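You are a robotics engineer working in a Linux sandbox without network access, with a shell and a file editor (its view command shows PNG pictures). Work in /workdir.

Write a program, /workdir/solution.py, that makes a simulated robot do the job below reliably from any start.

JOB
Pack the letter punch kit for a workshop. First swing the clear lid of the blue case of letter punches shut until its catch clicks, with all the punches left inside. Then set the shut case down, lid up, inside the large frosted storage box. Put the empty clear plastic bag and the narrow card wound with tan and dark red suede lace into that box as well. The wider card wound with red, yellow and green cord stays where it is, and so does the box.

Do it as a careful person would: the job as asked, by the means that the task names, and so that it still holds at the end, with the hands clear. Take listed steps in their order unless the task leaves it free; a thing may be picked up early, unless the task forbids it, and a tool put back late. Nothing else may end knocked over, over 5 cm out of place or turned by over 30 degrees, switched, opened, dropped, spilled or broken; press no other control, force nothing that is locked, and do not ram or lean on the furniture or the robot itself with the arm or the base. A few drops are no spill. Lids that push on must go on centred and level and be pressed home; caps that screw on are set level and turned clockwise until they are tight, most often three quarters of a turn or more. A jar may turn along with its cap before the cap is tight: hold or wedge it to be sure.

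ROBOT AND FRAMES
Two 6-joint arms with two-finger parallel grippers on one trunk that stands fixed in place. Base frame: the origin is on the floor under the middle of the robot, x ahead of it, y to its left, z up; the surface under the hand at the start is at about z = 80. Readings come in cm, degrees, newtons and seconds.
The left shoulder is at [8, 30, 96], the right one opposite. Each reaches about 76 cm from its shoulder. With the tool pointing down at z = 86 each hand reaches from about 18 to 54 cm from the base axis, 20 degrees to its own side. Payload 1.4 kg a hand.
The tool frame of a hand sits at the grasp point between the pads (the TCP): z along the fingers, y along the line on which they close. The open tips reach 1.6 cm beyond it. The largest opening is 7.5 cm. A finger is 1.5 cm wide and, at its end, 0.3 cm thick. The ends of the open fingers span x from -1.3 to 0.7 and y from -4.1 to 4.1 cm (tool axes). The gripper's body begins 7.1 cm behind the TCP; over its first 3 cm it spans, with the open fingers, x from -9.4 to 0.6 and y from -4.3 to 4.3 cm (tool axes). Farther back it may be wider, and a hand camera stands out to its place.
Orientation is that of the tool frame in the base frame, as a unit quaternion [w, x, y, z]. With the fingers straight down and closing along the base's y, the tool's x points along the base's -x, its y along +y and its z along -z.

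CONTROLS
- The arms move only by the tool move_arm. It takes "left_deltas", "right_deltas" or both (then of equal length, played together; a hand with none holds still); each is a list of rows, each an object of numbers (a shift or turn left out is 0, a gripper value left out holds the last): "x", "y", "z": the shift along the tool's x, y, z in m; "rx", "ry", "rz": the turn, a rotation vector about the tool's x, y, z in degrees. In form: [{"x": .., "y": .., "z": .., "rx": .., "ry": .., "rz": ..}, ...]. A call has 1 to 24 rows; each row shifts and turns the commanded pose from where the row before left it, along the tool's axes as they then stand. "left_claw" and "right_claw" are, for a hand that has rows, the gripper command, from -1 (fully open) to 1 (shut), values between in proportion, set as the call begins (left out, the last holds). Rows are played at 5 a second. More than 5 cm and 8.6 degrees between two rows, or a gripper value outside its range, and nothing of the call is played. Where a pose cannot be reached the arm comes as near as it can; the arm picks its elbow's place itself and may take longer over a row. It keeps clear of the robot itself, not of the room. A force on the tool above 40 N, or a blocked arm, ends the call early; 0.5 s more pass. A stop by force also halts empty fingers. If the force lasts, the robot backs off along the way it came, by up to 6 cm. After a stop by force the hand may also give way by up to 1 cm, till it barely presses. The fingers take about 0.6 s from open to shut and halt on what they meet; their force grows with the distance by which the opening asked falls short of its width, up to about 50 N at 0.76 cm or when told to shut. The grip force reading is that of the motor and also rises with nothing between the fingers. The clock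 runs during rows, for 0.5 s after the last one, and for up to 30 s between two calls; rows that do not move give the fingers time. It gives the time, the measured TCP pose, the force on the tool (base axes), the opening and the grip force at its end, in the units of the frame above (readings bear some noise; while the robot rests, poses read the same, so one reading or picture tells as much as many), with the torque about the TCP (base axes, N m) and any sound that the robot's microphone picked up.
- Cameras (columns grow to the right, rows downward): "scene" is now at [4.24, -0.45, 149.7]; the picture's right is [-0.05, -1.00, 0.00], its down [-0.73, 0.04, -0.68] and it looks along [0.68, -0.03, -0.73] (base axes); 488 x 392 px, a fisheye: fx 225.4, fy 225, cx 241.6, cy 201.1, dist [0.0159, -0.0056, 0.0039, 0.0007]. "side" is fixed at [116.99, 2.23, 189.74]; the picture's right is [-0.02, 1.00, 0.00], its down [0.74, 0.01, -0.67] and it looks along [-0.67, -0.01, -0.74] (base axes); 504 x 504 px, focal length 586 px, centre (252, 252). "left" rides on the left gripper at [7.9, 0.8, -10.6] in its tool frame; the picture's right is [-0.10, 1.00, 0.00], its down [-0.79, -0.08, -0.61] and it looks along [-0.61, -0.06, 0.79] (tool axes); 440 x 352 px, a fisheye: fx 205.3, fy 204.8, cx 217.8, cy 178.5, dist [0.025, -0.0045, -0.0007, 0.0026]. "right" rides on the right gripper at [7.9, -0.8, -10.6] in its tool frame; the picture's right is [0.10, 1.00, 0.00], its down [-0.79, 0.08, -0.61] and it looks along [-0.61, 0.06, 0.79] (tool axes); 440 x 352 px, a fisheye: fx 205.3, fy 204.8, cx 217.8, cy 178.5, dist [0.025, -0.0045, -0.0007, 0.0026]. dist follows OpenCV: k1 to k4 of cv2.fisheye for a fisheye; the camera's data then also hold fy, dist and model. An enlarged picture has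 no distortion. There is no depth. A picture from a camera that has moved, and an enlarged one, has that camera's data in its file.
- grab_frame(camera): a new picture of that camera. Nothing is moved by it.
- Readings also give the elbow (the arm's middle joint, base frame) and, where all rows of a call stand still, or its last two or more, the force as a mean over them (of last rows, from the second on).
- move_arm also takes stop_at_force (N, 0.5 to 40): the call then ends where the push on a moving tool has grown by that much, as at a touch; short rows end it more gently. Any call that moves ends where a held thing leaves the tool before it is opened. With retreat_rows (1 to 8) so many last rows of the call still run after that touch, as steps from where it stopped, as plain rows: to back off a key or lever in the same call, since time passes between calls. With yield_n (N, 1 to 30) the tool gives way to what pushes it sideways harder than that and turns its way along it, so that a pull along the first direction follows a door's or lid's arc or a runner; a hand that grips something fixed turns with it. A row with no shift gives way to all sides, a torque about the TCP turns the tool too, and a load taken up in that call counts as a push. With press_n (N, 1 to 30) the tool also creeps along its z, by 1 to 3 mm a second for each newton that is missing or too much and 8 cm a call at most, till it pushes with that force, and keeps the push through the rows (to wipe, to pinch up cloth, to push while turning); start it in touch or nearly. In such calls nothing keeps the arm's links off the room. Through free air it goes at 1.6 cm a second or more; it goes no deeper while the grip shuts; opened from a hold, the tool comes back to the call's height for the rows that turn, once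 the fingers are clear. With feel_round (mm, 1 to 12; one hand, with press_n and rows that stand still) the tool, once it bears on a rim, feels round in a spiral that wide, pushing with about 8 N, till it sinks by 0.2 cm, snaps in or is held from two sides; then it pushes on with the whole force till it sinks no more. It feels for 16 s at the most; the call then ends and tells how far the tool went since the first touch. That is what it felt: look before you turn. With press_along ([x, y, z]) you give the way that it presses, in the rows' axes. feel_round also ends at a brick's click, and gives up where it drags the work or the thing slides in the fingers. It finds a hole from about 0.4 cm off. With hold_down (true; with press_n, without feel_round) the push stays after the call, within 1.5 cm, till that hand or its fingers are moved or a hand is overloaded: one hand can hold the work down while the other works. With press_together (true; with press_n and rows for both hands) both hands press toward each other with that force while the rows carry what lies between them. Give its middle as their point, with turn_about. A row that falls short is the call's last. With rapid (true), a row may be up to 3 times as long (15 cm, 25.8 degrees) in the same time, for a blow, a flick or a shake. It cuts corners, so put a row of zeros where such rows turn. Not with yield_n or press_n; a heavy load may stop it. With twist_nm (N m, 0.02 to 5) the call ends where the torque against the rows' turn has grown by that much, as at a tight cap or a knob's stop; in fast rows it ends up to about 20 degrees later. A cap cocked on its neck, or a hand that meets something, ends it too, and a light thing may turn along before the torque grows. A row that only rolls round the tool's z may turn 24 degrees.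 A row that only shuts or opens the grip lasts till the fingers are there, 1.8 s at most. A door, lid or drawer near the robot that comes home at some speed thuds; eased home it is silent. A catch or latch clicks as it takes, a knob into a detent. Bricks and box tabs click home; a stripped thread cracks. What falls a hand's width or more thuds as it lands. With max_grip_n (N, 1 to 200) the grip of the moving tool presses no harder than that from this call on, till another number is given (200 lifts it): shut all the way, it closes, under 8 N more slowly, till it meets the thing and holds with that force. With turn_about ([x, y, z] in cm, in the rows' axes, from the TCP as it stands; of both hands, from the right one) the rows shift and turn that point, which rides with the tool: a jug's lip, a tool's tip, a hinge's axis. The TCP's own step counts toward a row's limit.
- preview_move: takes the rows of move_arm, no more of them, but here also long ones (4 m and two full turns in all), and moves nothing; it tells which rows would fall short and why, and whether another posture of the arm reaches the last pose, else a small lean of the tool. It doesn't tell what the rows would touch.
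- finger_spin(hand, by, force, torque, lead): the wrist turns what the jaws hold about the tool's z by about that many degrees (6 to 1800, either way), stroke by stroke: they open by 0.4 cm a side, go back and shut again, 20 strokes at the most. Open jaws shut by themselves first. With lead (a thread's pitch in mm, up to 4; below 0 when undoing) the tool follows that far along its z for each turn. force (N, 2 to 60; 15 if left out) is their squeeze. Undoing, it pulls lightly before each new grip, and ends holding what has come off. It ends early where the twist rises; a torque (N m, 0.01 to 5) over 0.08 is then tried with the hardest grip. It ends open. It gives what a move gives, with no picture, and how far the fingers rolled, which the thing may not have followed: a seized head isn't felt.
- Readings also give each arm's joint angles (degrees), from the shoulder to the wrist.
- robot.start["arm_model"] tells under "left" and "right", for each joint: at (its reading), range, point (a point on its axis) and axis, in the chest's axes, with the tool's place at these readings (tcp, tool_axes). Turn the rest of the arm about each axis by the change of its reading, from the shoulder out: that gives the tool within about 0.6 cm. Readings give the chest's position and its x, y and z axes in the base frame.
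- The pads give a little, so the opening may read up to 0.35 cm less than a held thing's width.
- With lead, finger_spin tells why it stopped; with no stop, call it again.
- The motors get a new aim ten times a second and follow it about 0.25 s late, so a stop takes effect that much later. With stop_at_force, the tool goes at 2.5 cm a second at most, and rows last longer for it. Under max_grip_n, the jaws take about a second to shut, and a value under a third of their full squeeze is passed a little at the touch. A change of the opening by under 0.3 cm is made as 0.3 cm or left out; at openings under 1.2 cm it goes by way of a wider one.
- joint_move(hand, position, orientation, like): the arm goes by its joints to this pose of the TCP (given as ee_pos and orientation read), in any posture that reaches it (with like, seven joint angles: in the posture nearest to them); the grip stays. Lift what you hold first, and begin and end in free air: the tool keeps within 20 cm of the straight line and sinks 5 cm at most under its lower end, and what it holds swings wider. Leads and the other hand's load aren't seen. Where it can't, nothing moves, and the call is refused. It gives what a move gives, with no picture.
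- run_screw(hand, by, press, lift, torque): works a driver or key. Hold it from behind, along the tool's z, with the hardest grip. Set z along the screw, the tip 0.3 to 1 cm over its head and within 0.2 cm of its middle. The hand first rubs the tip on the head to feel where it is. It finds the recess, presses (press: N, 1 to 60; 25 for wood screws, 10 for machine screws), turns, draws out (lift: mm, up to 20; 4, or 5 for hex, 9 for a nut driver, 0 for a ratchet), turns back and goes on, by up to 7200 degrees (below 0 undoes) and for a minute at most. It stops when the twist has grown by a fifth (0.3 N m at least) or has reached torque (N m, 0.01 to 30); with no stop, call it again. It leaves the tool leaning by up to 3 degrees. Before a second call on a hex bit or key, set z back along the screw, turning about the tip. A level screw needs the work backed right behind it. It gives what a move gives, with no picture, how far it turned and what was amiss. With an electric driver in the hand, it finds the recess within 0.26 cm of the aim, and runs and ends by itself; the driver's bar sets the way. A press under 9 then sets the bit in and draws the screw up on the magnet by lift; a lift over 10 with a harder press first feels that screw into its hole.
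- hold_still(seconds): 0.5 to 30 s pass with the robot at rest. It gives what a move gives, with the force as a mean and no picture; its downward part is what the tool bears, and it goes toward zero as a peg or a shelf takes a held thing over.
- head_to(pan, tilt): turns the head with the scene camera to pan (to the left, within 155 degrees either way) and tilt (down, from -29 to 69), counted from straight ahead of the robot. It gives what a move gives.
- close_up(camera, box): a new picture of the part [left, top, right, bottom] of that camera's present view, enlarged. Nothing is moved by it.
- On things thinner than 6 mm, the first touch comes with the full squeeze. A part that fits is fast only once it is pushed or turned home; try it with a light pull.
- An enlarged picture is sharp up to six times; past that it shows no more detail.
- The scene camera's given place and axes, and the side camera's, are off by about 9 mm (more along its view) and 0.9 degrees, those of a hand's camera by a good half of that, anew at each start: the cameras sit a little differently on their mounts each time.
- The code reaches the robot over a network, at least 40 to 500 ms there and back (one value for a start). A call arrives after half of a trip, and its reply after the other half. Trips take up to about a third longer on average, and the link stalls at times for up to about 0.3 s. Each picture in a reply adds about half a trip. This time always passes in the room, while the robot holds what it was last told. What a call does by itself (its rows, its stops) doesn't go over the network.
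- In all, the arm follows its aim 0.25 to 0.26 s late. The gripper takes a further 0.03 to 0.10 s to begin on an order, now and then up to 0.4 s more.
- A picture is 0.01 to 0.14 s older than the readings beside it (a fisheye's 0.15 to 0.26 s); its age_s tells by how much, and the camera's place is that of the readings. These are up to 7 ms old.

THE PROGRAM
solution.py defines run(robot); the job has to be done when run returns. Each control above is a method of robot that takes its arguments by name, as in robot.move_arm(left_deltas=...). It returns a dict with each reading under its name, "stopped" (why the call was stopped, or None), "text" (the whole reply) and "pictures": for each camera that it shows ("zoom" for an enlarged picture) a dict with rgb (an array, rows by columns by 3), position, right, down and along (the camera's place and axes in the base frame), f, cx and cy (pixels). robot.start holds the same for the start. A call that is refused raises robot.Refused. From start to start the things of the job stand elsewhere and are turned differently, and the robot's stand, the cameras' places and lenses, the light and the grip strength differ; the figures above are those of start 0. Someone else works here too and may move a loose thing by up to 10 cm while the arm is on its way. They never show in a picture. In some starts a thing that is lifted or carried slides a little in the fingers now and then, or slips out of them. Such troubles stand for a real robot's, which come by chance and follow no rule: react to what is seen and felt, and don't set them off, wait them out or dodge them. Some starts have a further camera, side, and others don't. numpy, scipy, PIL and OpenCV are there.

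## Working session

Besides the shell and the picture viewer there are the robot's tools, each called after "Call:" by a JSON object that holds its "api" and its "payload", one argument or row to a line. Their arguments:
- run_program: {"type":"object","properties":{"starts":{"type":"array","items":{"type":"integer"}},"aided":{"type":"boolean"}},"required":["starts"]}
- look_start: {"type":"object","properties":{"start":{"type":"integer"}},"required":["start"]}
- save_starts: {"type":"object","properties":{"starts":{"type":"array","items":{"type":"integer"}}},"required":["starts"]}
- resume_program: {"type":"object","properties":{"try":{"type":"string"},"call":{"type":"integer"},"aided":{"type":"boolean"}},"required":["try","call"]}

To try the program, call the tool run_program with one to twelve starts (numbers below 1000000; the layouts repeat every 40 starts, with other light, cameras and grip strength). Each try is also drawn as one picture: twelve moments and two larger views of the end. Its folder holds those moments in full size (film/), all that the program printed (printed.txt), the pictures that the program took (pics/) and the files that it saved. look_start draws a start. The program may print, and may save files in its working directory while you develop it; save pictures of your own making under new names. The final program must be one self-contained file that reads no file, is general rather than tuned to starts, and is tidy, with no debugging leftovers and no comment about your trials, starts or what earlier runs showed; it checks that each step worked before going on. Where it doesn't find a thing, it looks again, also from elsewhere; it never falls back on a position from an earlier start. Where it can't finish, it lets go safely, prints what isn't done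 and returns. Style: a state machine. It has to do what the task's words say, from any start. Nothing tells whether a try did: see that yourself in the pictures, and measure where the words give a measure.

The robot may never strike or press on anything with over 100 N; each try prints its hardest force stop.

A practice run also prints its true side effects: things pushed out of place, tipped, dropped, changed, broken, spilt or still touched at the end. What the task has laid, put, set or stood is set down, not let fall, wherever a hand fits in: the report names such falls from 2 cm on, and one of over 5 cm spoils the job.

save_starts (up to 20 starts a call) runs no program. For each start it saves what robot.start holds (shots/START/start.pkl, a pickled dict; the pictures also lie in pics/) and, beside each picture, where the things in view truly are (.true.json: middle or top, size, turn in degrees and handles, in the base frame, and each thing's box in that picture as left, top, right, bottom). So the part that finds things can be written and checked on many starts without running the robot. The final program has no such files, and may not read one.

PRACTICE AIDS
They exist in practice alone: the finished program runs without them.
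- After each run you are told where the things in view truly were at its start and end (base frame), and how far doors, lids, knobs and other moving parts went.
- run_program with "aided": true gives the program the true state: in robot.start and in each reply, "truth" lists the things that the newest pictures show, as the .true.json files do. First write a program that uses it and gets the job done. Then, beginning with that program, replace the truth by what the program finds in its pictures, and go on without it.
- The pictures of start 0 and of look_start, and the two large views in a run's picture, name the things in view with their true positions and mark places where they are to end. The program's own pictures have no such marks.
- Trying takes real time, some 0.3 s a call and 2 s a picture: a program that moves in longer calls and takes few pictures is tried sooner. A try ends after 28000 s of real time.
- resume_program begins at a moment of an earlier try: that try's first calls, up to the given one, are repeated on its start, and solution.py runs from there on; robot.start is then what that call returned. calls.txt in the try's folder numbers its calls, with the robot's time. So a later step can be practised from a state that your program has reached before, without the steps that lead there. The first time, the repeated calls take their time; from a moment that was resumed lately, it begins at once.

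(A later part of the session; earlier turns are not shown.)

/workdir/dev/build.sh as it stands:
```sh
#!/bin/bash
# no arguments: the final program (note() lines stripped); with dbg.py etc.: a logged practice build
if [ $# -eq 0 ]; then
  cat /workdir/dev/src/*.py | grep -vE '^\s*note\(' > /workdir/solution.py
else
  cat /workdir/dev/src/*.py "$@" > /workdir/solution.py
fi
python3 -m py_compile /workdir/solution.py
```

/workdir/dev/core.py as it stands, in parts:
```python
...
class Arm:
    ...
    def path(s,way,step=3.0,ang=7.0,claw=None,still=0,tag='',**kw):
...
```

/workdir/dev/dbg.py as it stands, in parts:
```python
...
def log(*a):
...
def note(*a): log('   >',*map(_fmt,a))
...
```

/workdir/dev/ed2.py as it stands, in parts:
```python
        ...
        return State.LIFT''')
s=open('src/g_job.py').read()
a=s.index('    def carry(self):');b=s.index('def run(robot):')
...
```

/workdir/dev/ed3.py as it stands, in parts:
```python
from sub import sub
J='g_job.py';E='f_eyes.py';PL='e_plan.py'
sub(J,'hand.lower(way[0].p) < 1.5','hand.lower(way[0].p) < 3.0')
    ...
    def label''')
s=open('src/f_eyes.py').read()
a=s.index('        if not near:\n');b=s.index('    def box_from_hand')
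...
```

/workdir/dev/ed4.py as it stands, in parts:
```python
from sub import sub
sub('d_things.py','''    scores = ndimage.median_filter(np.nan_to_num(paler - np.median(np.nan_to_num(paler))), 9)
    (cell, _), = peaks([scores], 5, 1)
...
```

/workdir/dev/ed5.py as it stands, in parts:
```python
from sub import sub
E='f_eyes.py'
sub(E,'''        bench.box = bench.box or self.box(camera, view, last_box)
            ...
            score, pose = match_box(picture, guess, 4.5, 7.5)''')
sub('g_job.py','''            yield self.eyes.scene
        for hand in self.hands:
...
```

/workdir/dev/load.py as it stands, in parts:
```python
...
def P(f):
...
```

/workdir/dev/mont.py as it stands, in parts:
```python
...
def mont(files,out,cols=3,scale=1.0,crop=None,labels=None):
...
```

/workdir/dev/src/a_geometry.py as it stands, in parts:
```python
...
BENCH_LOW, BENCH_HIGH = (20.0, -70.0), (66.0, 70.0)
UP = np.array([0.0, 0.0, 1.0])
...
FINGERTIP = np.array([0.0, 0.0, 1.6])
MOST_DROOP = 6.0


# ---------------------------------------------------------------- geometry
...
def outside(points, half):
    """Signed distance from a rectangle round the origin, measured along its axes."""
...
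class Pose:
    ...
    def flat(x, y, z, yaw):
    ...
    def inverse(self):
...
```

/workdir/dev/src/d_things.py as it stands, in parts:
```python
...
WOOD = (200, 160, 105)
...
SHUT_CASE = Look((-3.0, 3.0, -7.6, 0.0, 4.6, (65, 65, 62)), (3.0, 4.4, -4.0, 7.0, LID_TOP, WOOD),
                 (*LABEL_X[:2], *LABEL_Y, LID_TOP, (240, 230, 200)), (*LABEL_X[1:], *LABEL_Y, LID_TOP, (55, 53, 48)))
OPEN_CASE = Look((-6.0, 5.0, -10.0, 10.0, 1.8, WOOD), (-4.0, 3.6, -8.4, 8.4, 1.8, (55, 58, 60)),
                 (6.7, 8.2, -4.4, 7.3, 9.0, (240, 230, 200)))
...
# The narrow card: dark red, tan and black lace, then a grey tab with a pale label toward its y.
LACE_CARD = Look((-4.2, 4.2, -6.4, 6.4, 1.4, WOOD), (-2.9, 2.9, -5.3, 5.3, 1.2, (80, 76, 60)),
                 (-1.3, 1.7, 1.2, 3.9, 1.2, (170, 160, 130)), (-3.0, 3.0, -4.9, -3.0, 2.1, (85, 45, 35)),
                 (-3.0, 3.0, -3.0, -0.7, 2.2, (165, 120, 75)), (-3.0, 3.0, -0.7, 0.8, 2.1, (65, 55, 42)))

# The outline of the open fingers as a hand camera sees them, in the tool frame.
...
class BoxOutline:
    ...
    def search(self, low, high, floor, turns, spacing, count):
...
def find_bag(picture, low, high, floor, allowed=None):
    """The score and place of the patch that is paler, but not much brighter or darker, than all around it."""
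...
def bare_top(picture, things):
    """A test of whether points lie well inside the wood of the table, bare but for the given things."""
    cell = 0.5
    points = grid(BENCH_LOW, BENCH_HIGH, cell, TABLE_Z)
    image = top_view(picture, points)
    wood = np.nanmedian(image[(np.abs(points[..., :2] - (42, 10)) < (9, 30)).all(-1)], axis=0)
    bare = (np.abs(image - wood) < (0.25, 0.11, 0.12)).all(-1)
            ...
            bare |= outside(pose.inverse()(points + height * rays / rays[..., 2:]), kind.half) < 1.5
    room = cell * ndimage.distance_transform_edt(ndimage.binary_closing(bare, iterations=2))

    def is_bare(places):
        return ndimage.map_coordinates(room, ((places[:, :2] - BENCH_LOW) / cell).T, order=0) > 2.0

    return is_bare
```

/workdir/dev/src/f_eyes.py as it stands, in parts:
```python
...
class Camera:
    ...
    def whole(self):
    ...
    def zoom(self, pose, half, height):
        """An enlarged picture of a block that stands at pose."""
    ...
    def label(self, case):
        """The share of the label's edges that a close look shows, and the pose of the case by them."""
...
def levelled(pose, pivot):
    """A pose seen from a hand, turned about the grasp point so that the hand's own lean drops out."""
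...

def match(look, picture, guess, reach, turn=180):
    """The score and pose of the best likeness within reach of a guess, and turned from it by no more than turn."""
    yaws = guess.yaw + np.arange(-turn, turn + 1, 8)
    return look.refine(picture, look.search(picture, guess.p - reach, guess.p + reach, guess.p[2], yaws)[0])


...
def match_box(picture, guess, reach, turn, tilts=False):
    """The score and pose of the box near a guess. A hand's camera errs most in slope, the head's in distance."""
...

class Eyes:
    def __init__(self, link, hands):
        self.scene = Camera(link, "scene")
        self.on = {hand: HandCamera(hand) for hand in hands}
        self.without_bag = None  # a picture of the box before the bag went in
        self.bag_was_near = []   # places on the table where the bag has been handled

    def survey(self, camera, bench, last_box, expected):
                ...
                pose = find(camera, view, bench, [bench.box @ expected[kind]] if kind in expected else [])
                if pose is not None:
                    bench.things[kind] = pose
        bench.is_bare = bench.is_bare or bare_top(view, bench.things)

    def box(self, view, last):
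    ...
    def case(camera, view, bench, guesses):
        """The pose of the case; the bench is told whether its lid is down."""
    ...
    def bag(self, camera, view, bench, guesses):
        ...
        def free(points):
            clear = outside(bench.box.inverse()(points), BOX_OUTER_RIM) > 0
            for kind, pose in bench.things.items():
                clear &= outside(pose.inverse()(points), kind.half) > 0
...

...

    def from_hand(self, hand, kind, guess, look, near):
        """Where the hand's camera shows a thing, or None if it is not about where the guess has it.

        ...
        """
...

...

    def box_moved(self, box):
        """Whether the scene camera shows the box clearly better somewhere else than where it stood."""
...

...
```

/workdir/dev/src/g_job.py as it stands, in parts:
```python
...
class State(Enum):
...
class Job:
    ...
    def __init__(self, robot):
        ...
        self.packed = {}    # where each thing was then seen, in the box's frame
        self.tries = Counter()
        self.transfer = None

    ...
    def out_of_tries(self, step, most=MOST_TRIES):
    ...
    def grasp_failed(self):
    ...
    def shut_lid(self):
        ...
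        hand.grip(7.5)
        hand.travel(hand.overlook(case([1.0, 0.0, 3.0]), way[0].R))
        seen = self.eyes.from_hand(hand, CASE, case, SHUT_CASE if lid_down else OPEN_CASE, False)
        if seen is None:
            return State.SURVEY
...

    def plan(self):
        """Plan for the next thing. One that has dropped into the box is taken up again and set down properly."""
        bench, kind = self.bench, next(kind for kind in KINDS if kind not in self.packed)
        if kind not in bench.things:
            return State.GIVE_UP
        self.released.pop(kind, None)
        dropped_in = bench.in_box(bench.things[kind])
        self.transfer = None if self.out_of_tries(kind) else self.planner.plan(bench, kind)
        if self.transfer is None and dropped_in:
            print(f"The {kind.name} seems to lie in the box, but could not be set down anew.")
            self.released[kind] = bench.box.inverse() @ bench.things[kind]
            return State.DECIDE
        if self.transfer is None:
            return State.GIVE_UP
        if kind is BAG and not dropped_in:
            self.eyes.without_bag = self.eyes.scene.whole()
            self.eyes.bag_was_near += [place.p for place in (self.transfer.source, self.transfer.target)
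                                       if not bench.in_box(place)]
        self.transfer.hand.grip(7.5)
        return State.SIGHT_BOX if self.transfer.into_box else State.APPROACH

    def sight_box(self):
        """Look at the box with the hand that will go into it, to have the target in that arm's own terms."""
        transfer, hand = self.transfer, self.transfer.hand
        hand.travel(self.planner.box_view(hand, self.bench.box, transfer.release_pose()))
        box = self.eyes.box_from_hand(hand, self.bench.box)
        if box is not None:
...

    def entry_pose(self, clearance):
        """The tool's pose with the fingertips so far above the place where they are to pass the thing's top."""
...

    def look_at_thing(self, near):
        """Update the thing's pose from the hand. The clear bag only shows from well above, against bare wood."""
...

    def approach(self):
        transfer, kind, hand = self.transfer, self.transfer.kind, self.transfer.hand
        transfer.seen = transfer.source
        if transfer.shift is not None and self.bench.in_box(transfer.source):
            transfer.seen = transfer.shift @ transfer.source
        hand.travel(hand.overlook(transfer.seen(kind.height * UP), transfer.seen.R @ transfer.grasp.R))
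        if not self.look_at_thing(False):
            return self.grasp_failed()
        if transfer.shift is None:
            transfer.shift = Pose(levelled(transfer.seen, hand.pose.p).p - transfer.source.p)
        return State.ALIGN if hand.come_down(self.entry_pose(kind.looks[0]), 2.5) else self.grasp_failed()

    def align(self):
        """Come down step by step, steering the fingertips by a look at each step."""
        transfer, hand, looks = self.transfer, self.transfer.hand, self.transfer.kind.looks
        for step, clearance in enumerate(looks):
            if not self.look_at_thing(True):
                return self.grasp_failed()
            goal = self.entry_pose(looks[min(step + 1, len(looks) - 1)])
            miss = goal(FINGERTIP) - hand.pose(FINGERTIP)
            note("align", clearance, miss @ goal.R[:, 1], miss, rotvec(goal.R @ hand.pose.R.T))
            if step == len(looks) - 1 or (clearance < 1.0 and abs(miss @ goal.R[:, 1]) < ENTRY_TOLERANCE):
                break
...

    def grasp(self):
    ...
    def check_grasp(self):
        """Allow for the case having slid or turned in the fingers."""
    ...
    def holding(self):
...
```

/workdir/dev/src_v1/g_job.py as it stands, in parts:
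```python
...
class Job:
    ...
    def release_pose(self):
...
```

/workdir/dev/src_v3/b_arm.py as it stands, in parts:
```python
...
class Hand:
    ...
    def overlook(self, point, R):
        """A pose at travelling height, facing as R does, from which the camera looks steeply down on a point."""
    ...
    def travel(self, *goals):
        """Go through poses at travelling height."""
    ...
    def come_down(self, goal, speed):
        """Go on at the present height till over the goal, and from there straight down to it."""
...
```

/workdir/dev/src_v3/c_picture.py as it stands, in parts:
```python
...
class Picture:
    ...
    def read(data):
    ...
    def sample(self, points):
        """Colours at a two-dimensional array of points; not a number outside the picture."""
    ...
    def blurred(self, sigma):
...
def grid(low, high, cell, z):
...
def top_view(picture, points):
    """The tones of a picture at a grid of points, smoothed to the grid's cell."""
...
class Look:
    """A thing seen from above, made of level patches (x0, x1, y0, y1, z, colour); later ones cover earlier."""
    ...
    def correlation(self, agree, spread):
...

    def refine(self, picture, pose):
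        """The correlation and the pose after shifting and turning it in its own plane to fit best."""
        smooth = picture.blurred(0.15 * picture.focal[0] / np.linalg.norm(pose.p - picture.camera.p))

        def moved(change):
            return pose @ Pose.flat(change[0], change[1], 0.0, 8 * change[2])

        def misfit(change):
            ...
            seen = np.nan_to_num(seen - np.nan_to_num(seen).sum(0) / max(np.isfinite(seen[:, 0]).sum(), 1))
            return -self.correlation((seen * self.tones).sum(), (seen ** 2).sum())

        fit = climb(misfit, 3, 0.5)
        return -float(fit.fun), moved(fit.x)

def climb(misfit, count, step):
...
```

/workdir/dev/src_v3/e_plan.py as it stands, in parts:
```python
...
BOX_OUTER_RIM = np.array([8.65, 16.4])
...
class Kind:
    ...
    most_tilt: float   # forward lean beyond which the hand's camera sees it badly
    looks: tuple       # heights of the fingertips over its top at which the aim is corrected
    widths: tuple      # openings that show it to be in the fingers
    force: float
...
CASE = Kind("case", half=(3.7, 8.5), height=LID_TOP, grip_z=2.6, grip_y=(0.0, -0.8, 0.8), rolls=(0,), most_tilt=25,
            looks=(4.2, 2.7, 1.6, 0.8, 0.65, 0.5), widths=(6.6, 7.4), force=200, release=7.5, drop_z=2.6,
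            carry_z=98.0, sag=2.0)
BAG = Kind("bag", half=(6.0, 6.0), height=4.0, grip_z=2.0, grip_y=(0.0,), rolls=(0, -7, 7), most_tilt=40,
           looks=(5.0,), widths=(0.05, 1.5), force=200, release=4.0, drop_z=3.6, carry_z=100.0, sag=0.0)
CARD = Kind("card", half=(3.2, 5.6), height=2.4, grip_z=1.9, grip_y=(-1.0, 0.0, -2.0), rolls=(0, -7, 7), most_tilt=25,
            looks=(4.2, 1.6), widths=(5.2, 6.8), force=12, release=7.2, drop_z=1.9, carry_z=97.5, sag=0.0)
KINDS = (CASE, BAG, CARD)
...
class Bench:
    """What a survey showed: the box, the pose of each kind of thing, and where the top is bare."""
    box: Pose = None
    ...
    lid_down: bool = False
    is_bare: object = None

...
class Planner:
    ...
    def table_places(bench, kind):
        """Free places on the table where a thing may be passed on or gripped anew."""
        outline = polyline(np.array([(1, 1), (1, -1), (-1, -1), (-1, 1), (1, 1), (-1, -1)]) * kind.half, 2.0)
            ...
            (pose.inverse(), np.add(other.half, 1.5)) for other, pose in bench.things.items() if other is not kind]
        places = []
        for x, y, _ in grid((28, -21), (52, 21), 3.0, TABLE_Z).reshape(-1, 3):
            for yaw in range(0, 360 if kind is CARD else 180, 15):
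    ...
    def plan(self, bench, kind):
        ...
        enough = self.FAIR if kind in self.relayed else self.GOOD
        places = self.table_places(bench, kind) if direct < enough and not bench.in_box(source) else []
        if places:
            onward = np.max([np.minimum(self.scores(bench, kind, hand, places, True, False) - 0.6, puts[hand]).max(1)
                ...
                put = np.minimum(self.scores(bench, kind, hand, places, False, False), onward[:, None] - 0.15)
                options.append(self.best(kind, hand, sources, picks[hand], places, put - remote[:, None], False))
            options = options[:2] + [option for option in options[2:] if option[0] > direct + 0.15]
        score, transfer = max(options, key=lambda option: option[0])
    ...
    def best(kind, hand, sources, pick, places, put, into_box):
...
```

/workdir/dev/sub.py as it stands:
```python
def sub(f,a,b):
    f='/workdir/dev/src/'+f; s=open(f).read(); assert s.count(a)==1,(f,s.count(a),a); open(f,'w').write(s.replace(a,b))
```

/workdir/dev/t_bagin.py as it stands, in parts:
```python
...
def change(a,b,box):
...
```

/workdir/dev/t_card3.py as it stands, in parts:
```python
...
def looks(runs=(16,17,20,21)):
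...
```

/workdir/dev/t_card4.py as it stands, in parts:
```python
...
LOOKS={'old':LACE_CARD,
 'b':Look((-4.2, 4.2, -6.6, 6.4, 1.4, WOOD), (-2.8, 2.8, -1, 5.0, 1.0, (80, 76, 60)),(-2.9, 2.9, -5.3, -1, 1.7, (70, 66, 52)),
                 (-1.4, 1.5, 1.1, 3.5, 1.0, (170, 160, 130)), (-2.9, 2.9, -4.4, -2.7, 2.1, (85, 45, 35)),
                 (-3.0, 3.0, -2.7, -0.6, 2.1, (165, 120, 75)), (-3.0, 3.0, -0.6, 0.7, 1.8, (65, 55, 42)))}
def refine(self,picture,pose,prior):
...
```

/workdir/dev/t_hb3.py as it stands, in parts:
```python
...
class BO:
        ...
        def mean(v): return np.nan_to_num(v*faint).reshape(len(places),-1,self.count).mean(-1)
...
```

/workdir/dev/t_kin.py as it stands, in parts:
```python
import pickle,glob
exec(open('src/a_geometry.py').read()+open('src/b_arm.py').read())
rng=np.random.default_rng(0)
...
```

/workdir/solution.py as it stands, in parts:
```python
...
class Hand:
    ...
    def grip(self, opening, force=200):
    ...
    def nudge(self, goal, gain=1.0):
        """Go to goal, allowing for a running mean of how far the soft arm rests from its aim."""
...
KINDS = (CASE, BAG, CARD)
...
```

```bash
cd /workdir/dev; cat > t_card5.py <<'EOF'
from t_card4 import *
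def chain(c):
    ps=[(H(f),pose) for f,pose,s in c['looks'][:3]];out={}
    for prior in (0.01,0.02):
        q=ps[1][1];r=[]
        for p,_ in ps[1:]:
            s,q=refine(LOOKS['b'],p,q,prior);r=[*(c['held'][:3]-q.inverse()(c['tool'])+[0,0,1.2]),q.p[2]-80,s]
        out[prior]=r
    return out
jobs=[]
for d in G('0[12][0-9]_start*'):
    if not os.path.exists(d+'/log.txt') or int(d.split('runs/')[-1][:3]) not in (17,18,20,21): continue
    L=open(d+'/log.txt').read().split('\n');seen=set();card=None
    for i,l in enumerate(L):
        m=re.search(r'CARD \[\[([\d.-]+), ([\d.-]+), ([\d.-]+)\]',l)
        if m: card=np.array([float(v) for v in m.groups()])
        m=re.match(r'\s+> card ([\d.-]+) <([\d.-]+) ([\d.-]+) ([\d.-]+) y([\d.-]+)',l)
        if m:
            v=[float(x) for x in m.groups()];n=int(re.match(r'\[(\d+)\]',L[i-1]).group(1));key=(round(v[1]/2),round(v[2]/2))
            f=glob.glob(f'{d}/p{n:03d}_*.pkl')[0]
            if key not in seen: seen.add(key);jobs.append((f,v,card))
def sc(j):
    f,v,card=j;p=P(f) if 'scene' in f else H(f);g=Pose.flat(*v[1:])
    s,q=match(LOOKS['b'],p,g,3)
    return p.name,v[0],s,np.linalg.norm((q.p-card)[:2])<6,card[2]>81.4,q.p.round(0)
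if __name__=='__main__':
    cv2.setNumThreads(1)
    C=[c for c in C if len(c['looks'])==3]
    with Pool(2) as pool: R=pool.map(chain,C);S=pool.map(sc,jobs)
    for k in R[0]:
        A=np.array([r[k] for r in R]);print(k,A.mean(0).round(2),A.std(0).round(2),A.min(0).round(2),A.max(0).round(2))
    for name,sel in (('table',lambda s:s[3] and not s[4]),('box',lambda s:s[3] and s[4]),('false',lambda s:not s[3])):
        a=np.array([s[1:3] for s in S if sel(s)]);print(name,len(a),'old',np.percentile(a[:,0],[0,10,50,90,100]).round(2),'new',np.percentile(a[:,1],[0,10,50,90,100]).round(2))
    print([(s[0],s[1],round(s[2],2),s[5]) for s in S if not s[3] and s[2]>0.5])
EOF
OMP_NUM_THREADS=1 python3 t_card5.py
```

```text
0.01 [ 0.13 -0.04 -0.21 -0.1   0.7 ] [0.32 0.36 0.39 0.48 0.06] [-0.53 -0.8  -1.16 -1.58  0.55] [0.79 0.67 0.67 0.9  0.78]
0.02 [ 0.13 -0.06 -0.19 -0.08  0.7 ] [0.32 0.36 0.34 0.42 0.06] [-0.53 -0.76 -0.96 -1.38  0.54] [0.78 0.69 0.62 0.82 0.78]
table 76 old [0.64 0.67 0.72 0.74 0.77] new [0.57 0.68 0.74 0.77 0.79]
box 43 old [0.39 0.49 0.62 0.69 0.71] new [0.41 0.47 0.62 0.7  0.72]
false 51 old [0.36 0.39 0.41 0.47 0.52] new [0.31 0.33 0.36 0.43 0.52]
[('021_start112/p359_right', 0.52, 0.52, array([61., -7., 80.]))]
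```

```bash
cd /workdir/dev; cat > /tmp/o.py <<'EOF'
import sys; sys.path.insert(0,'/workdir/dev')
from load import *
ims=[]
for f in ('021_start119/p014_scene','021_start119/p114_scene'):
    p=P(f'/workdir/runs/{f}.pkl')
    def reach(pts): return np.minimum(*[np.linalg.norm(pts[...,:2]-(6,y),axis=-1) for y in (30,-30)])<57
    print(find_bag(p,BENCH_LOW,BENCH_HIGH,80.,reach), find_bag(p,(38,19),(47,29),80.))
    pts=grid((20,-70),(75,70),0.2,81.5)
    ims.append(np.nan_to_num(p.sample(pts))[::-1,::-1,::-1].clip(0,255).astype(np.uint8))
    t=np.nan_to_num(top_view(p,pts))[::-1,::-1,1];ims.append(cv2.cvtColor(np.clip(t*600,0,255).astype(np.uint8),cv2.COLOR_GRAY2BGR))
mont(ims,'view/a.png',2,1.0)
EOF
python3 /tmp/o.py 2>&1 | tr -d '\n' | sed -E 's/R=array\(\[\[[^)]*\)//g; s/ +/ /g'; echo; grep -h "hand bag" ../runs/0{16,17,20,21}_start*/log.txt | awk '{print $4}' | sort | head -12 | tr '\n' ' '
```

```text
(0.5122892260551453, Pose(p=array([ 42.76242236, -17.64751553, 80. ]), )) (0.5009875297546387, Pose(p=array([44.79307692, 23.61923077, 80. ]), ))(0.48796284198760986, Pose(p=array([49.78434505, 55.71884984, 80. ]), )) (0.2488074153661728, Pose(p=array([46.52602524, 26.36987382, 80. ]), ))
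0.60 0.60 0.61 0.64 0.64 0.65 0.65 0.66 0.66 0.66 0.67 0.67 
```

View /workdir/dev/view/a.png

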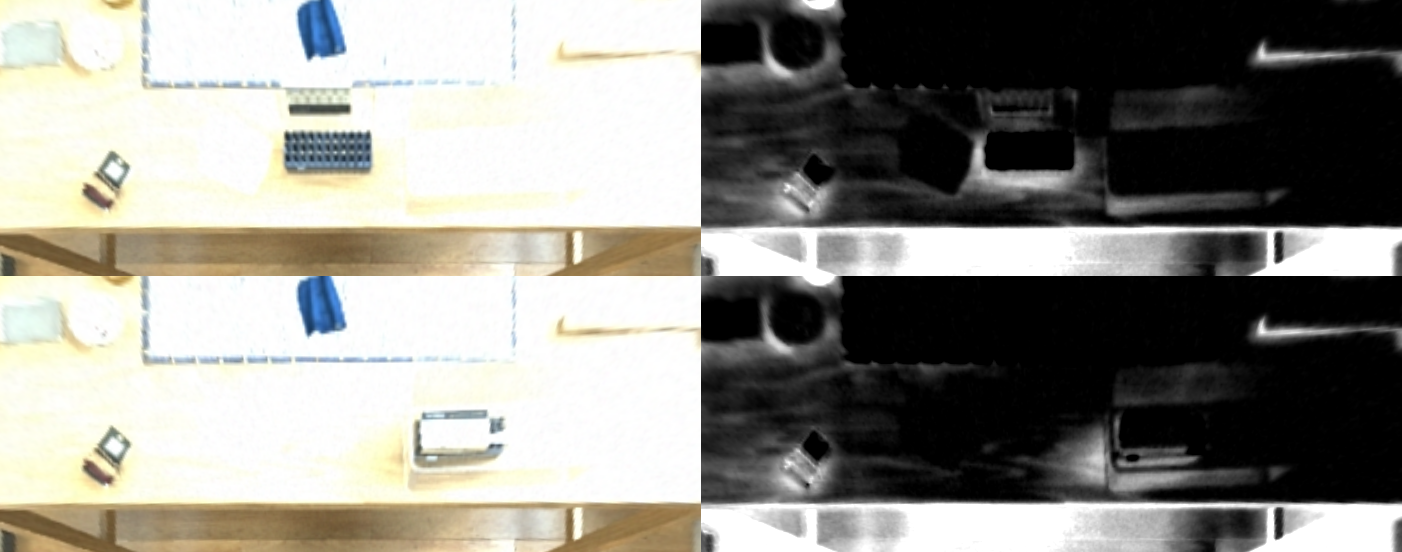

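```bash
cd /workdir/dev; python3 - <<'EOF'
from sub import sub
# --- card model and free distance
sub('d_things.py', '''LACE_CARD = Look((-4.2, 4.2, -6.4, 6.4, 1.4, WOOD), (-2.9, 2.9, -5.3, 5.3, 1.2, (80, 76, 60)),
                 (-1.3, 1.7, 1.2, 3.9, 1.2, (170, 160, 130)), (-3.0, 3.0, -4.9, -3.0, 2.1, (85, 45, 35)),
                 (-3.0, 3.0, -3.0, -0.7, 2.2, (165, 120, 75)), (-3.0, 3.0, -0.7, 0.8, 2.1, (65, 55, 42)))
''', '''LACE_CARD = Look((-4.2, 4.2, -6.6, 6.4, 1.4, WOOD), (-2.9, 2.9, -5.3, -1.0, 1.7, (70, 66, 52)),
                 (-2.8, 2.8, -1.0, 5.0, 1.0, (80, 76, 60)), (-1.4, 1.5, 1.1, 3.5, 1.0, (170, 160, 130)),
                 (-2.9, 2.9, -4.4, -2.7, 2.1, (85, 45, 35)), (-3.0, 3.0, -2.7, -0.6, 2.1, (165, 120, 75)),
                 (-3.0, 3.0, -0.6, 0.7, 1.8, (65, 55, 42)))
''')
sub('c_picture.py', '''    def refine(self, picture, pose):
        """The correlation and the pose after shifting and turning it in its own plane to fit best."""
        smooth = picture.blurred(0.15 * picture.focal[0] / np.linalg.norm(pose.p - picture.camera.p))

        def moved(change):
            return pose @ Pose.flat(change[0], change[1], 0.0, 8 * change[2])
''', '''    def refine(self, picture, pose, close=False):
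        """The correlation and the pose that fits best; from close by, the thing's size also tells its distance."""
        ray = pose.p + self.z * UP - picture.camera.p
        smooth = picture.blurred(0.15 * picture.focal[0] / np.linalg.norm(ray))

        def moved(change):
            return (pose @ Pose.flat(change[0], change[1], 0.0, 8 * change[2])).moved(change[3:].sum() * ray / ray[2])
''')
sub('c_picture.py', '''            return -self.correlation((seen * self.tones).sum(), (seen ** 2).sum())

        fit = climb(misfit, 3, 0.5)
''', '''            return 0.02 * (change[3:] ** 2).sum() - self.correlation((seen * self.tones).sum(), (seen ** 2).sum())

        fit = climb(misfit, 4 if close else 3, 0.5)
''')
sub('f_eyes.py', '''def match(look, picture, guess, reach, turn=180):''', '''def match(look, picture, guess, reach, turn=180, close=False):''')
sub('f_eyes.py', '''guess.p + reach, guess.p[2], yaws)[0])''', '''guess.p + reach, guess.p[2], yaws)[0], close)''')

# --- room on the table
sub('d_things.py', '''    """A test of whether points lie well inside the wood of the table, bare but for the given things."""''',
 '''    """A function that tells how far points lie inside the wood of the table, bare but for the given things."""''')
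sub('d_things.py', '''    room = cell * ndimage.distance_transform_edt(ndimage.binary_closing(bare, iterations=2))

    def is_bare(places):
        return ndimage.map_coordinates(room, ((places[:, :2] - BENCH_LOW) / cell).T, order=0) > 2.0

    return is_bare
''', '''    depths = cell * ndimage.distance_transform_edt(ndimage.binary_closing(bare, iterations=2))

    def room(places):
        return ndimage.map_coordinates(depths, ((places[:, :2] - BENCH_LOW) / cell).T, order=0)

    return room
''')
sub('e_plan.py', '''and where the top is bare."""''', '''and how much bare top there is round a point."""''')
sub('e_plan.py', '''    is_bare: object = None''', '''    room: object = None''')
sub('e_plan.py', '''        """Free places on the table where a thing may be passed on or gripped anew."""''',
 '''        """Free places on the table where a thing may be passed on or gripped anew, and a cost for cramped ones."""''')
sub('e_plan.py', '''        places = []
        for x, y, _ in grid(''', '''        places, costs = [], []
        for x, y, _ in grid(''')
sub('e_plan.py', '''                if all(outside(frame(points), half).min() > 0 for frame, half in obstacles) \\
                        and bench.is_bare(points).all():
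                    places.append(place)
        return places
''', '''                room = bench.room(points).min()
                if room > 2.0 and all(outside(frame(points), half).min() > 0 for frame, half in obstacles):
                    places.append(place)
                    costs.append(0.2 * max(5.0 - room, 0.0))
        return places, np.array(costs)
''')
sub('e_plan.py', '''        places = self.table_places(bench, kind) if direct < enough and not bench.in_box(source) else []
''', '''        places, cramped = self.table_places(bench, kind) if direct < enough and not bench.in_box(source) else ([], 0)
''')
sub('e_plan.py', '''                options.append(self.best(kind, hand, sources, picks[hand], places, put - remote[:, None], False))
''', '''                put -= (remote + cramped)[:, None]
                options.append(self.best(kind, hand, sources, picks[hand], places, put, False))
''')
sub('f_eyes.py', '''        bench.is_bare = bench.is_bare or bare_top(view, bench.things)''', '''        bench.room = bench.room or bare_top(view, bench.things)''')

# --- offsets between the survey and the hands
sub('f_eyes.py', '''class Eyes:
    def __init__(self, link, hands):
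''', '''class Offsets:
    """How far the hands see things from where the head sees them; that changes smoothly over the bench."""

    def __init__(self):
        self.places, self.offsets = [], []

    def add(self, surveyed, seen):
        self.places.append(surveyed.p)
        self.offsets.append(seen.p - surveyed.p)

    def at(self, pose):
        weights = np.array([1 / (np.sum((place - pose.p) ** 2) + 100) ** 2 for place in self.places])
        return weights @ self.offsets / weights.sum() if self.places else np.zeros(3)

    def expected(self, surveyed):
        return surveyed.moved(self.at(surveyed) * [1, 1, 0])


class Eyes:
    def __init__(self, link, hands):
''')
sub('f_eyes.py', '''        self.without_bag = None  # a picture of the box before the bag went in
''', '''        self.offsets = Offsets()
        self.doubted = []        # surveyed places at which a hand did not see the thing
        self.without_bag = None  # a picture of the box before the bag went in
''')
sub('f_eyes.py', '''                if pose is not None:
                    bench.things[kind] = pose
''', '''                if pose is not None:
                    bench.things[kind] = pose if camera is self.scene else pose.moved(-self.offsets.at(pose) * (X + Y))
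''')
sub('f_eyes.py', '''            clear = outside(bench.box.inverse()(points), BOX_OUTER_RIM) > 0
''', '''            clear = np.any([np.linalg.norm((points - hand.arm.base)[..., :2], axis=-1) < REACH for hand in self.on], 0)
            clear &= outside(bench.box.inverse()(points), BOX_OUTER_RIM) > 0
''')
sub('a_geometry.py', '''MOST_DROOP = 6.0
''', '''MOST_DROOP = 6.0
REACH = 58.0
''')
s=open('src/f_eyes.py').read()
a=s.index('    def from_hand('); b=s.index('    def box_moved(')
s=s[:a]+'''    def first_look(self, hand, look, surveyed, guess):
        """Where the hand's camera shows a surveyed thing (the bag, if look is None), or None if it is not there.

        Once a second survey has confirmed the place, the thing has not been moved and the hand's view is trusted.
        """
        camera = self.on[hand]
        confirmed = any(np.linalg.norm(surveyed.p - place) < 1.5 for place in self.doubted)
        if look is None:
            score, seen = find_bag(camera.whole(), guess.p - 7, guess.p + 7, guess.p[2])
            note("hand bag", score, seen)
            seen = Pose(seen.p, guess.R) if score > 0.4 else guess if confirmed else None
        else:
            _, rough = match(look, camera.whole(), guess, 11, 24)
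            note("hand wide", _, rough)
            seen = self.closer_look(hand, look, rough, False)
        if seen is None or (np.linalg.norm(seen.p - guess.p) > 5 and not confirmed):
            self.doubted.append(surveyed.p)
            return None
        self.offsets.add(surveyed, levelled(seen, hand.pose.p))
        return seen

    def closer_look(self, hand, look, guess, close):
        """The pose of the case or the card in an enlarged picture, or None if it is not about at the guess."""
        camera, kind = self.on[hand], CARD if look is LACE_CARD else CASE
        if not (close and look is SHUT_CASE):
            picture = camera.zoom(guess, np.add(kind.half, 2.5), kind.height)
            score, guess = match(look, picture, guess, 3, 16, close)
            note("hand " + kind.name, score, guess)
            if score < (0.4 if close else 0.5):
                return None
        if look is not SHUT_CASE:
            return guess
        agreement, pose = camera.label(guess)
        note("hand label", agreement, pose)
        return pose if agreement > (0.45 if close else 0.6) else None

    def box_from_hand(self, hand, surveyed):
        guess = self.offsets.expected(surveyed)
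        score, pose = match_box(self.on[hand].whole(), guess, 4.5, 7.5, True)
        pose = levelled(pose, hand.pose.p)
        note("hand box", score, pose)
        if score < 0.5 or np.linalg.norm(pose.p - guess.p) > 5.5:
            return None
        self.offsets.add(surveyed, pose)
        return pose

'''+s[b:]
open('src/f_eyes.py','w').write(s)

sub('g_job.py', '''        hand.travel(hand.overlook(case([1.0, 0.0, 3.0]), way[0].R))
        seen = self.eyes.from_hand(hand, CASE, case, SHUT_CASE if lid_down else OPEN_CASE, False)
''', '''        hand.travel(hand.overlook(case([1.0, 0.0, 3.0]), way[0].R))
        seen = self.eyes.first_look(hand, SHUT_CASE if lid_down else OPEN_CASE, case, case)
''')
s=open('src/g_job.py').read()
a=s.index('    def look_at_thing('); b=s.index('    def align(')
s=s[:a]+'''    def approach(self):
        """Find the thing from well above it. In the box the clear bag does not show, so there the survey has to do."""
        transfer, kind, hand = self.transfer, self.transfer.kind, self.transfer.hand
        offsets, in_box = self.eyes.offsets, self.bench.in_box(transfer.source)
        guess = transfer.shift @ transfer.source if in_box and transfer.shift else offsets.expected(transfer.source)
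        hand.travel(hand.overlook(guess(kind.height * UP), guess.R @ transfer.grasp.R))
        hidden = in_box and kind is BAG
        transfer.seen = guess if hidden else self.eyes.first_look(hand, kind.look, transfer.source, guess)
        if transfer.seen is None:
            return self.grasp_failed()
        transfer.shift = transfer.shift or Pose(offsets.at(transfer.target))
        return State.ALIGN if hand.come_down(self.entry_pose(kind.clearances[0]), 2.5) else self.grasp_failed()

'''+s[b:]
s=s.replace('''        transfer, hand, looks = self.transfer, self.transfer.hand, self.transfer.kind.looks
        for step, clearance in enumerate(looks):
            if not self.look_at_thing(True):
                return self.grasp_failed()
            goal = self.entry_pose(looks[min(step + 1, len(looks) - 1)])
''','''        transfer, kind, hand = self.transfer, self.transfer.kind, self.transfer.hand
        last = len(kind.clearances) - 1
        for step, clearance in enumerate(kind.clearances):
            if kind.look is not None:
                transfer.seen = self.eyes.closer_look(hand, kind.look, transfer.seen, True)
            if transfer.seen is None:
                return self.grasp_failed()
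            goal = self.entry_pose(kind.clearances[min(step + 1, last)])
''').replace("if step == len(looks) - 1 or","if step == last or").replace("kind.looks[0]","kind.clearances[0]")
open('src/g_job.py','w').write(s)
sub('e_plan.py', '''    looks: tuple       # heights of the fingertips over its top at which the aim is corrected
''', '''    look: Look         # what a hand's camera seeks; the clear bag has no pattern
    clearances: tuple  # heights of the fingertips over its top at which the aim is corrected
''')
sub('e_plan.py', '''            looks=(4.2, 2.7, 1.6, 0.8, 0.65, 0.5), widths=(6.6, 7.4), force=200, release=7.5, drop_z=2.6,
            carry_z=98.0, sag=2.0)''', '''            look=SHUT_CASE, clearances=(4.2, 2.7, 1.6, 0.8, 0.65, 0.5), widths=(6.6, 7.4), force=200, release=7.5,
            drop_z=2.6, carry_z=98.0, sag=2.0)''')
sub('e_plan.py', '''           looks=(5.0,), widths=(0.05, 1.5), force=200, release=4.0, drop_z=3.6, carry_z=100.0, sag=0.0)''',
 '''           look=None, clearances=(5.0,), widths=(0.05, 1.5), force=200, release=4.0,
           drop_z=3.6, carry_z=100.0, sag=0.0)''')
sub('e_plan.py', '''            looks=(4.2, 1.6), widths=(5.2, 6.8), force=12, release=7.2, drop_z=1.9, carry_z=97.5, sag=0.0)''',
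 '''            look=LACE_CARD, clearances=(4.2, 1.6), widths=(5.2, 6.8), force=12, release=7.2,
            drop_z=1.9, carry_z=97.5, sag=0.0)''')
EOF
sed -n '/def set_down/,/def release/p' src/g_job.py; grep -n "is_bare\|looks" src/*.py t_plan.py inj*.py; cat t_plan.py
```

```text
    def set_down(self):
        """Go down clear of the box's end wall, close up to it, and sink till the thing stands."""
        transfer, kind, hand = self.transfer, self.transfer.kind, self.transfer.hand
        goal = transfer.release_pose()
        inward = np.zeros(3)
        if kind is CASE and transfer.into_box:
            inward = (self.bench.box.p - transfer.target.p) * [1, 1, 0]
            inward *= 2.0 / np.linalg.norm(inward)
        start = goal.moved(inward + (3.5 + max(kind.sag, -hand.lag)) * UP)
        if not (hand.come_down(start, 1.5) and hand.nudge(goal.moved(inward + 2.5 * UP)) and hand.loaded):
            return State.RECOVER
        self.check_grasp()
        goal = transfer.release_pose()
        if not (hand.nudge(goal.moved(1.6 * UP), 0.6) and hand.nudge(goal.moved(1.2 * UP), 0.6) and hand.loaded):
            return State.RECOVER
        if kind is BAG:
            hand.lower(goal.p)
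        else:
            hand.touch_down(goal.p[2] - 2.0)
        note("set down", hand.pose.p - goal.p)
        return State.RELEASE if hand.pose.p[2] < goal.p[2] + 2.2 else self.grasp_failed()

    def release(self):
src/b_arm.py:134:        """A pose at travelling height, facing as R does, from which the camera looks steeply down on a point."""
t_plan.py:8:    B.is_bare=lambda P:np.abs(P[...,0]-cx)<12.5
from load import *
import sys
rng=np.random.default_rng(int(sys.argv[1]))
def noisy(p,a,b): return p.moved(np.r_[rng.normal(0,a,2),0],rng.normal(0,b)*UP)
for s in map(int,sys.argv[2:]) if sys.argv[2:] else [i for i in range(40) if i!=26]:
    k=Link(FakeRobot(s));H=[Hand(k,'left'),Hand(k,'right')];B=bench_from(truths(s));cx=B.things[CASE].p[0]
    B.box=noisy(B.box,0.8,0.7);B.things={k:noisy(v,0.8,0.7) for k,v in B.things.items()}
    B.is_bare=lambda P:np.abs(P[...,0]-cx)<12.5
    pl=Planner(H);o=[];t0=time.time()
    for kind in KINDS:
        for i in range(4):
            t=pl.plan(B,kind);sc=NOTES[-1][-1]
            if t is None: o.append(f'{kind.name}:NONE {sc:.1f}');break
            tilt=np.degrees(np.arcsin(-(t.grasp.R[2,0])))
            loc=B.box.inverse()(t.target.p)
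            v=''
            if t.into_box:
                w=pl.box_view(t.hand,B.box,t.release_pose());near=min(abs(np.degrees(np.arctan2(-q[0],q[2]))+3) if 0 else np.degrees(np.arctan2(-q[0],q[2])) for q in w.inverse()(B.box([(0,15.2,0),(0,-15.2,0)]))-HAND_CAMERA)
                v=f'v{near:.0f}/{t.hand.arm.margin(w.p,w.R):.0f}'
            o.append(f"{kind.name[:3]}:{t.hand.side[0].upper()}{tilt:.0f}"+(f">{'+' if loc[1]>0 else '-'}{'TOP' if loc[2]>2 else ''}" if t.into_box else f"~({t.target.p[0]:.0f},{t.target.p[1]:.0f},{t.target.yaw:.0f})")+f" {sc:.1f} {v}")
            B.things[kind]=noisy(t.target,0.4 if t.into_box else 1.0,1 if t.into_box else 3)
            if t.into_box: break
    print(s,'| '.join(o),f'{time.time()-t0:.0f}s',flush=True)
```

```bash
cd /workdir/dev; python3 - <<'EOF'
from sub import sub
s=open('src/g_job.py').read()
a=s.index('    def plan(self):'); b=s.index('    def sight_box(')
s=s[:a]+'''    def plan(self):
        """Plan for the next thing. One that has dropped into the box is taken up again and set down properly."""
        bench = self.bench
        kind = next((kind for kind in KINDS if kind not in self.packed and kind not in self.given_up), None)
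        if kind is None or CASE in self.given_up:
            return State.GIVE_UP
        self.released.pop(kind, None)
        seen = kind in bench.things
        dropped_in = seen and bench.in_box(bench.things[kind])
        self.transfer = self.planner.plan(bench, kind) if seen and not self.out_of_tries(kind) else None
        if self.transfer is None and dropped_in:
            print(f"The {kind.name} seems to lie in the box, but could not be set down anew.")
            self.released[kind] = bench.box.inverse() @ bench.things[kind]
            return State.DECIDE
        if self.transfer is None:
            print(f"The {kind.name} could not be {'moved' if seen else 'found'}.")
            self.given_up.add(kind)
            return State.PLAN
        if kind is BAG and not dropped_in:
            self.eyes.without_bag = self.eyes.scene.whole()
            self.eyes.bag_was_near += [place.p for place in (self.transfer.source, self.transfer.target)
                                       if not bench.in_box(place)]
        self.transfer.hand.grip(7.5)
        return State.SIGHT_BOX if self.transfer.into_box else State.APPROACH

'''+s[b:]
open('src/g_job.py','w').write(s)
sub('g_job.py', '''        self.tries = Counter()
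''', '''        self.given_up = set()
        self.tries = Counter()
''')
sub('g_job.py', '''        if not (hand.come_down(start, 1.5) and hand.nudge(goal.moved(inward + 2.5 * UP)) and hand.loaded):
            return State.RECOVER
        self.check_grasp()
        goal = transfer.release_pose()
        if not (hand.nudge(goal.moved(1.6 * UP), 0.6) and hand.nudge(goal.moved(1.2 * UP), 0.6) and hand.loaded):
            return State.RECOVER
''', '''        going = hand.come_down(start, 1.5) and hand.nudge(goal.moved(inward + 2.5 * UP)) and hand.loaded
        if going:
            self.check_grasp()
            goal = transfer.release_pose()
            going = all(hand.nudge(goal.moved(height * UP), 0.6) for height in (1.6, 1.2)) and hand.loaded
        if not going:
            nearly_there = hand.pose.p[2] < goal.p[2] + 4.0
            return State.RELEASE if nearly_there and not self.holding() else State.RECOVER
''')
EOF
sed -i 's/B.is_bare=lambda P:np.abs(P\[...,0\]-cx)<12.5/B.room=lambda P:14.5-np.abs(P[...,0]-cx)/' t_plan.py
./build.sh; awk 'length>120' ../solution.py; ./build.sh dbg.py; (OMP_NUM_THREADS=1 python3 t_plan.py 1 $(seq 0 19) > /tmp/p1.txt & OMP_NUM_THREADS=1 python3 t_plan.py 1 $(seq 20 25) $(seq 27 39) > /tmp/p2.txt; wait); cat /tmp/p1.txt /tmp/p2.txt | sed -E 's/ v[0-9-]+\/[0-9-]+//g' | cut -c1-170
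```

```text
0 cas:L15~(43,3,105) 1.0 | cas:R20>- 1.6| bag:L15~(40,3,90) 1.0 | bag:R30>+ 1.9| car:L15~(40,3,-120) 1.0 | car:R-5>+ 1.3 10s
1 cas:L15~(43,3,105) 1.0 | cas:R20>+ 1.6| bag:L15~(40,3,90) 1.0 | bag:R30>- 1.9| car:L15~(40,3,-90) 1.0 | car:R20>- 1.5 9s
2 cas:R25>+ 1.5| bag:L15~(40,0,90) 1.1 | bag:R5>- 1.9| car:L15~(40,0,-135) 1.1 | car:R25>- 1.5 10s
3 cas:R20>- 1.6| bag:R25>+ 1.0| car:L15~(37,0,0) 1.1 | car:R-0>+ 1.6 14s
4 cas:L15~(43,3,90) 1.0 | cas:R30>- 1.3| bag:L15~(40,3,90) 1.0 | bag:R30>+ 1.9| car:L20~(40,3,60) 1.0 | car:R-0>+ 1.6 10s
5 cas:L15~(37,6,0) 1.1 | cas:R20>+ 1.6| bag:L15~(40,0,90) 1.1 | bag:R30>- 1.9| car:L15~(40,0,-90) 1.1 | car:R20>- 1.6 10s
6 cas:R20>+ 1.6| bag:R35>- 1.0| car:L15~(37,0,0) 1.1 | car:R25>- 1.6 13s
7 cas:L25~(43,6,120) 0.8 | cas:R25>- 1.4| bag:L15~(40,6,90) 1.0 | bag:R30>+ 1.9| car:L-5~(40,6,-90) 1.0 | car:R20>+ 1.6 9s
8 cas:R5>+ 1.5| bag:R35>- 1.0| car:L15~(34,0,165) 1.1 | car:R-0>- 1.4 10s
9 cas:R20>- 1.6| bag:L15~(34,0,90) 1.2 | bag:R5>+ 1.9| car:L-5~(34,0,-90) 1.2 | car:R-0>+ 1.6 11s
10 cas:R35>- 1.1| bag:L20~(46,0,90) 1.0 | bag:R25>+ 1.5| car:L15~(43,0,0) 1.0 | car:R20>+ 1.5 11s
11 cas:R10>+ 0.8| bag:R35>- 1.0| car:L25~(43,-3,15) 1.0 | car:R-0>- 1.6 11s
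12 cas:R10>- 0.8| bag:L15~(40,0,90) 1.1 | bag:R5>+ 1.9| car:L15~(40,0,-135) 1.1 | car:R-0>+ 1.6 10s
13 cas:R20>+ 0.6| bag:L15~(34,6,90) 1.0 | bag:R30>- 1.9| car:L30~(34,6,60) 1.0 | car:R-0>- 1.6 10s
14 cas:L15~(43,9,120) 0.6 | cas:R30>+ 1.3| bag:L15~(40,9,105) 0.9 | bag:R30>- 1.8| car:L-5~(40,9,-60) 1.0 | car:R25>- 1.5 8s
15 cas:R5>+ 1.5| bag:R35>- 1.0| car:L15~(34,0,-90) 1.2 | car:R-0>- 1.6 11s
16 cas:L20~(43,3,90) 1.0 | cas:R25>+ 1.5| bag:L15~(40,3,90) 1.0 | bag:R5>- 1.7| car:L15~(40,3,-90) 1.0 | car:R20>- 1.5 8s
17 cas:L35~(46,-3,90) 0.9 | cas:R20>+ 1.6| bag:L20~(46,0,90) 1.0 | bag:R30>- 1.9| car:L-5~(46,0,-60) 1.0 | car:R20>- 1.6 10s
18 cas:R5>+ 1.5| bag:R35>- 1.0| car:L15~(34,0,-30) 1.2 | car:R-0>- 1.6 11s
19 cas:R25>- 1.4| bag:L15~(40,0,90) 1.1 | bag:R30>+ 1.9| car:L15~(40,0,30) 1.1 | car:R20>+ 1.6 11s
20 cas:R20>- 1.6| bag:R35>+ 1.0| car:L15~(43,0,0) 1.0 | car:R20>+ 1.6 13s
21 cas:R40>+ 0.9| bag:L20~(46,0,75) 1.0 | bag:R30>- 1.8| car:L15~(46,0,-105) 0.9 | car:R25>- 1.5 8s
22 cas:R20>- 1.6| bag:R-5>+ 1.1| car:L15~(40,0,-150) 1.1 | car:R-0>+ 1.6 16s
23 cas:L15~(43,9,105) 0.5 | cas:R30>+ 1.2| bag:L15~(40,9,105) 0.9 | bag:R30>- 1.9| car:L20~(40,12,-45) 0.6 | car:R25>- 1.2 7s
24 cas:R30>+ 1.3| bag:L15~(40,0,90) 1.1 | bag:R5>- 1.9| car:L15~(40,0,-135) 1.1 | car:R-0>- 1.6 10s
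25 cas:R35>+ 1.1| bag:L15~(40,0,90) 1.1 | bag:R30>- 1.9| car:L25~(40,0,45) 1.0 | car:R-0>- 1.6 9s
27 cas:R25>+ 1.5| bag:L15~(40,0,90) 1.1 | bag:R5>- 1.9| car:L15~(37,0,0) 1.1 | car:R-0>- 1.6 11s
28 cas:R20>- 1.6| bag:R5>+ 1.3| car:L15~(37,0,0) 1.1 | car:R-0>+ 1.6 13s
29 cas:R20>+ 1.6| bag:L15~(40,0,0) 1.1 | bag:R30>- 1.9| car:L15~(37,0,0) 1.1 | car:R20>- 1.5 14s
30 cas:R30>- 1.2| bag:L20~(46,0,90) 1.0 | bag:R30>+ 1.9| car:L15~(43,0,0) 1.0 | car:R20>+ 1.6 12s
31 cas:R10>+ 1.0| bag:L15~(34,3,90) 1.2 | bag:R5>- 1.9| car:L15~(34,3,-90) 1.1 | car:R-0>- 1.6 8s
32 cas:L35~(46,-3,90) 0.9 | cas:R20>+ 1.6| bag:L20~(46,0,90) 1.0 | bag:R30>- 1.9| car:L15~(43,0,-15) 1.0 | car:R20>- 1.6 9s
33 cas:R25>- 1.5| bag:L15~(34,0,90) 1.2 | bag:R5>+ 1.9| car:L15~(34,0,-90) 1.1 | car:R-0>+ 1.5 13s
34 cas:R25>- 1.5| bag:L15~(40,0,90) 1.1 | bag:R5>+ 1.9| car:L15~(37,0,0) 1.1 | car:R-0>+ 1.4 13s
35 cas:R5>+ 1.5| bag:R35>- 0.8| car:L15~(34,0,-90) 1.2 | car:R-0>- 1.6 9s
36 cas:R30>+ 1.3| bag:L15~(40,0,90) 1.1 | bag:R5>- 1.9| car:L-0~(37,0,0) 1.1 | car:R-0>- 1.6 10s
37 cas:L15~(43,3,90) 1.0 | cas:R20>- 1.6| bag:L15~(40,3,90) 1.0 | bag:R30>+ 1.9| car:L15~(40,3,-90) 1.0 | car:R25>+ 1.5 10s
38 cas:L40~(46,-3,90) 0.9 | cas:R20>+ 1.6| bag:L20~(46,0,90) 1.0 | bag:R30>- 1.9| car:L5~(43,3,-15) 1.0 | car:R20>- 1.5 9s
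39 cas:R15>- 0.7| bag:L15~(40,3,90) 1.0 | bag:R30>+ 1.9| car:L15~(40,3,-120) 1.0 | car:R20>+ 1.5 8s
```

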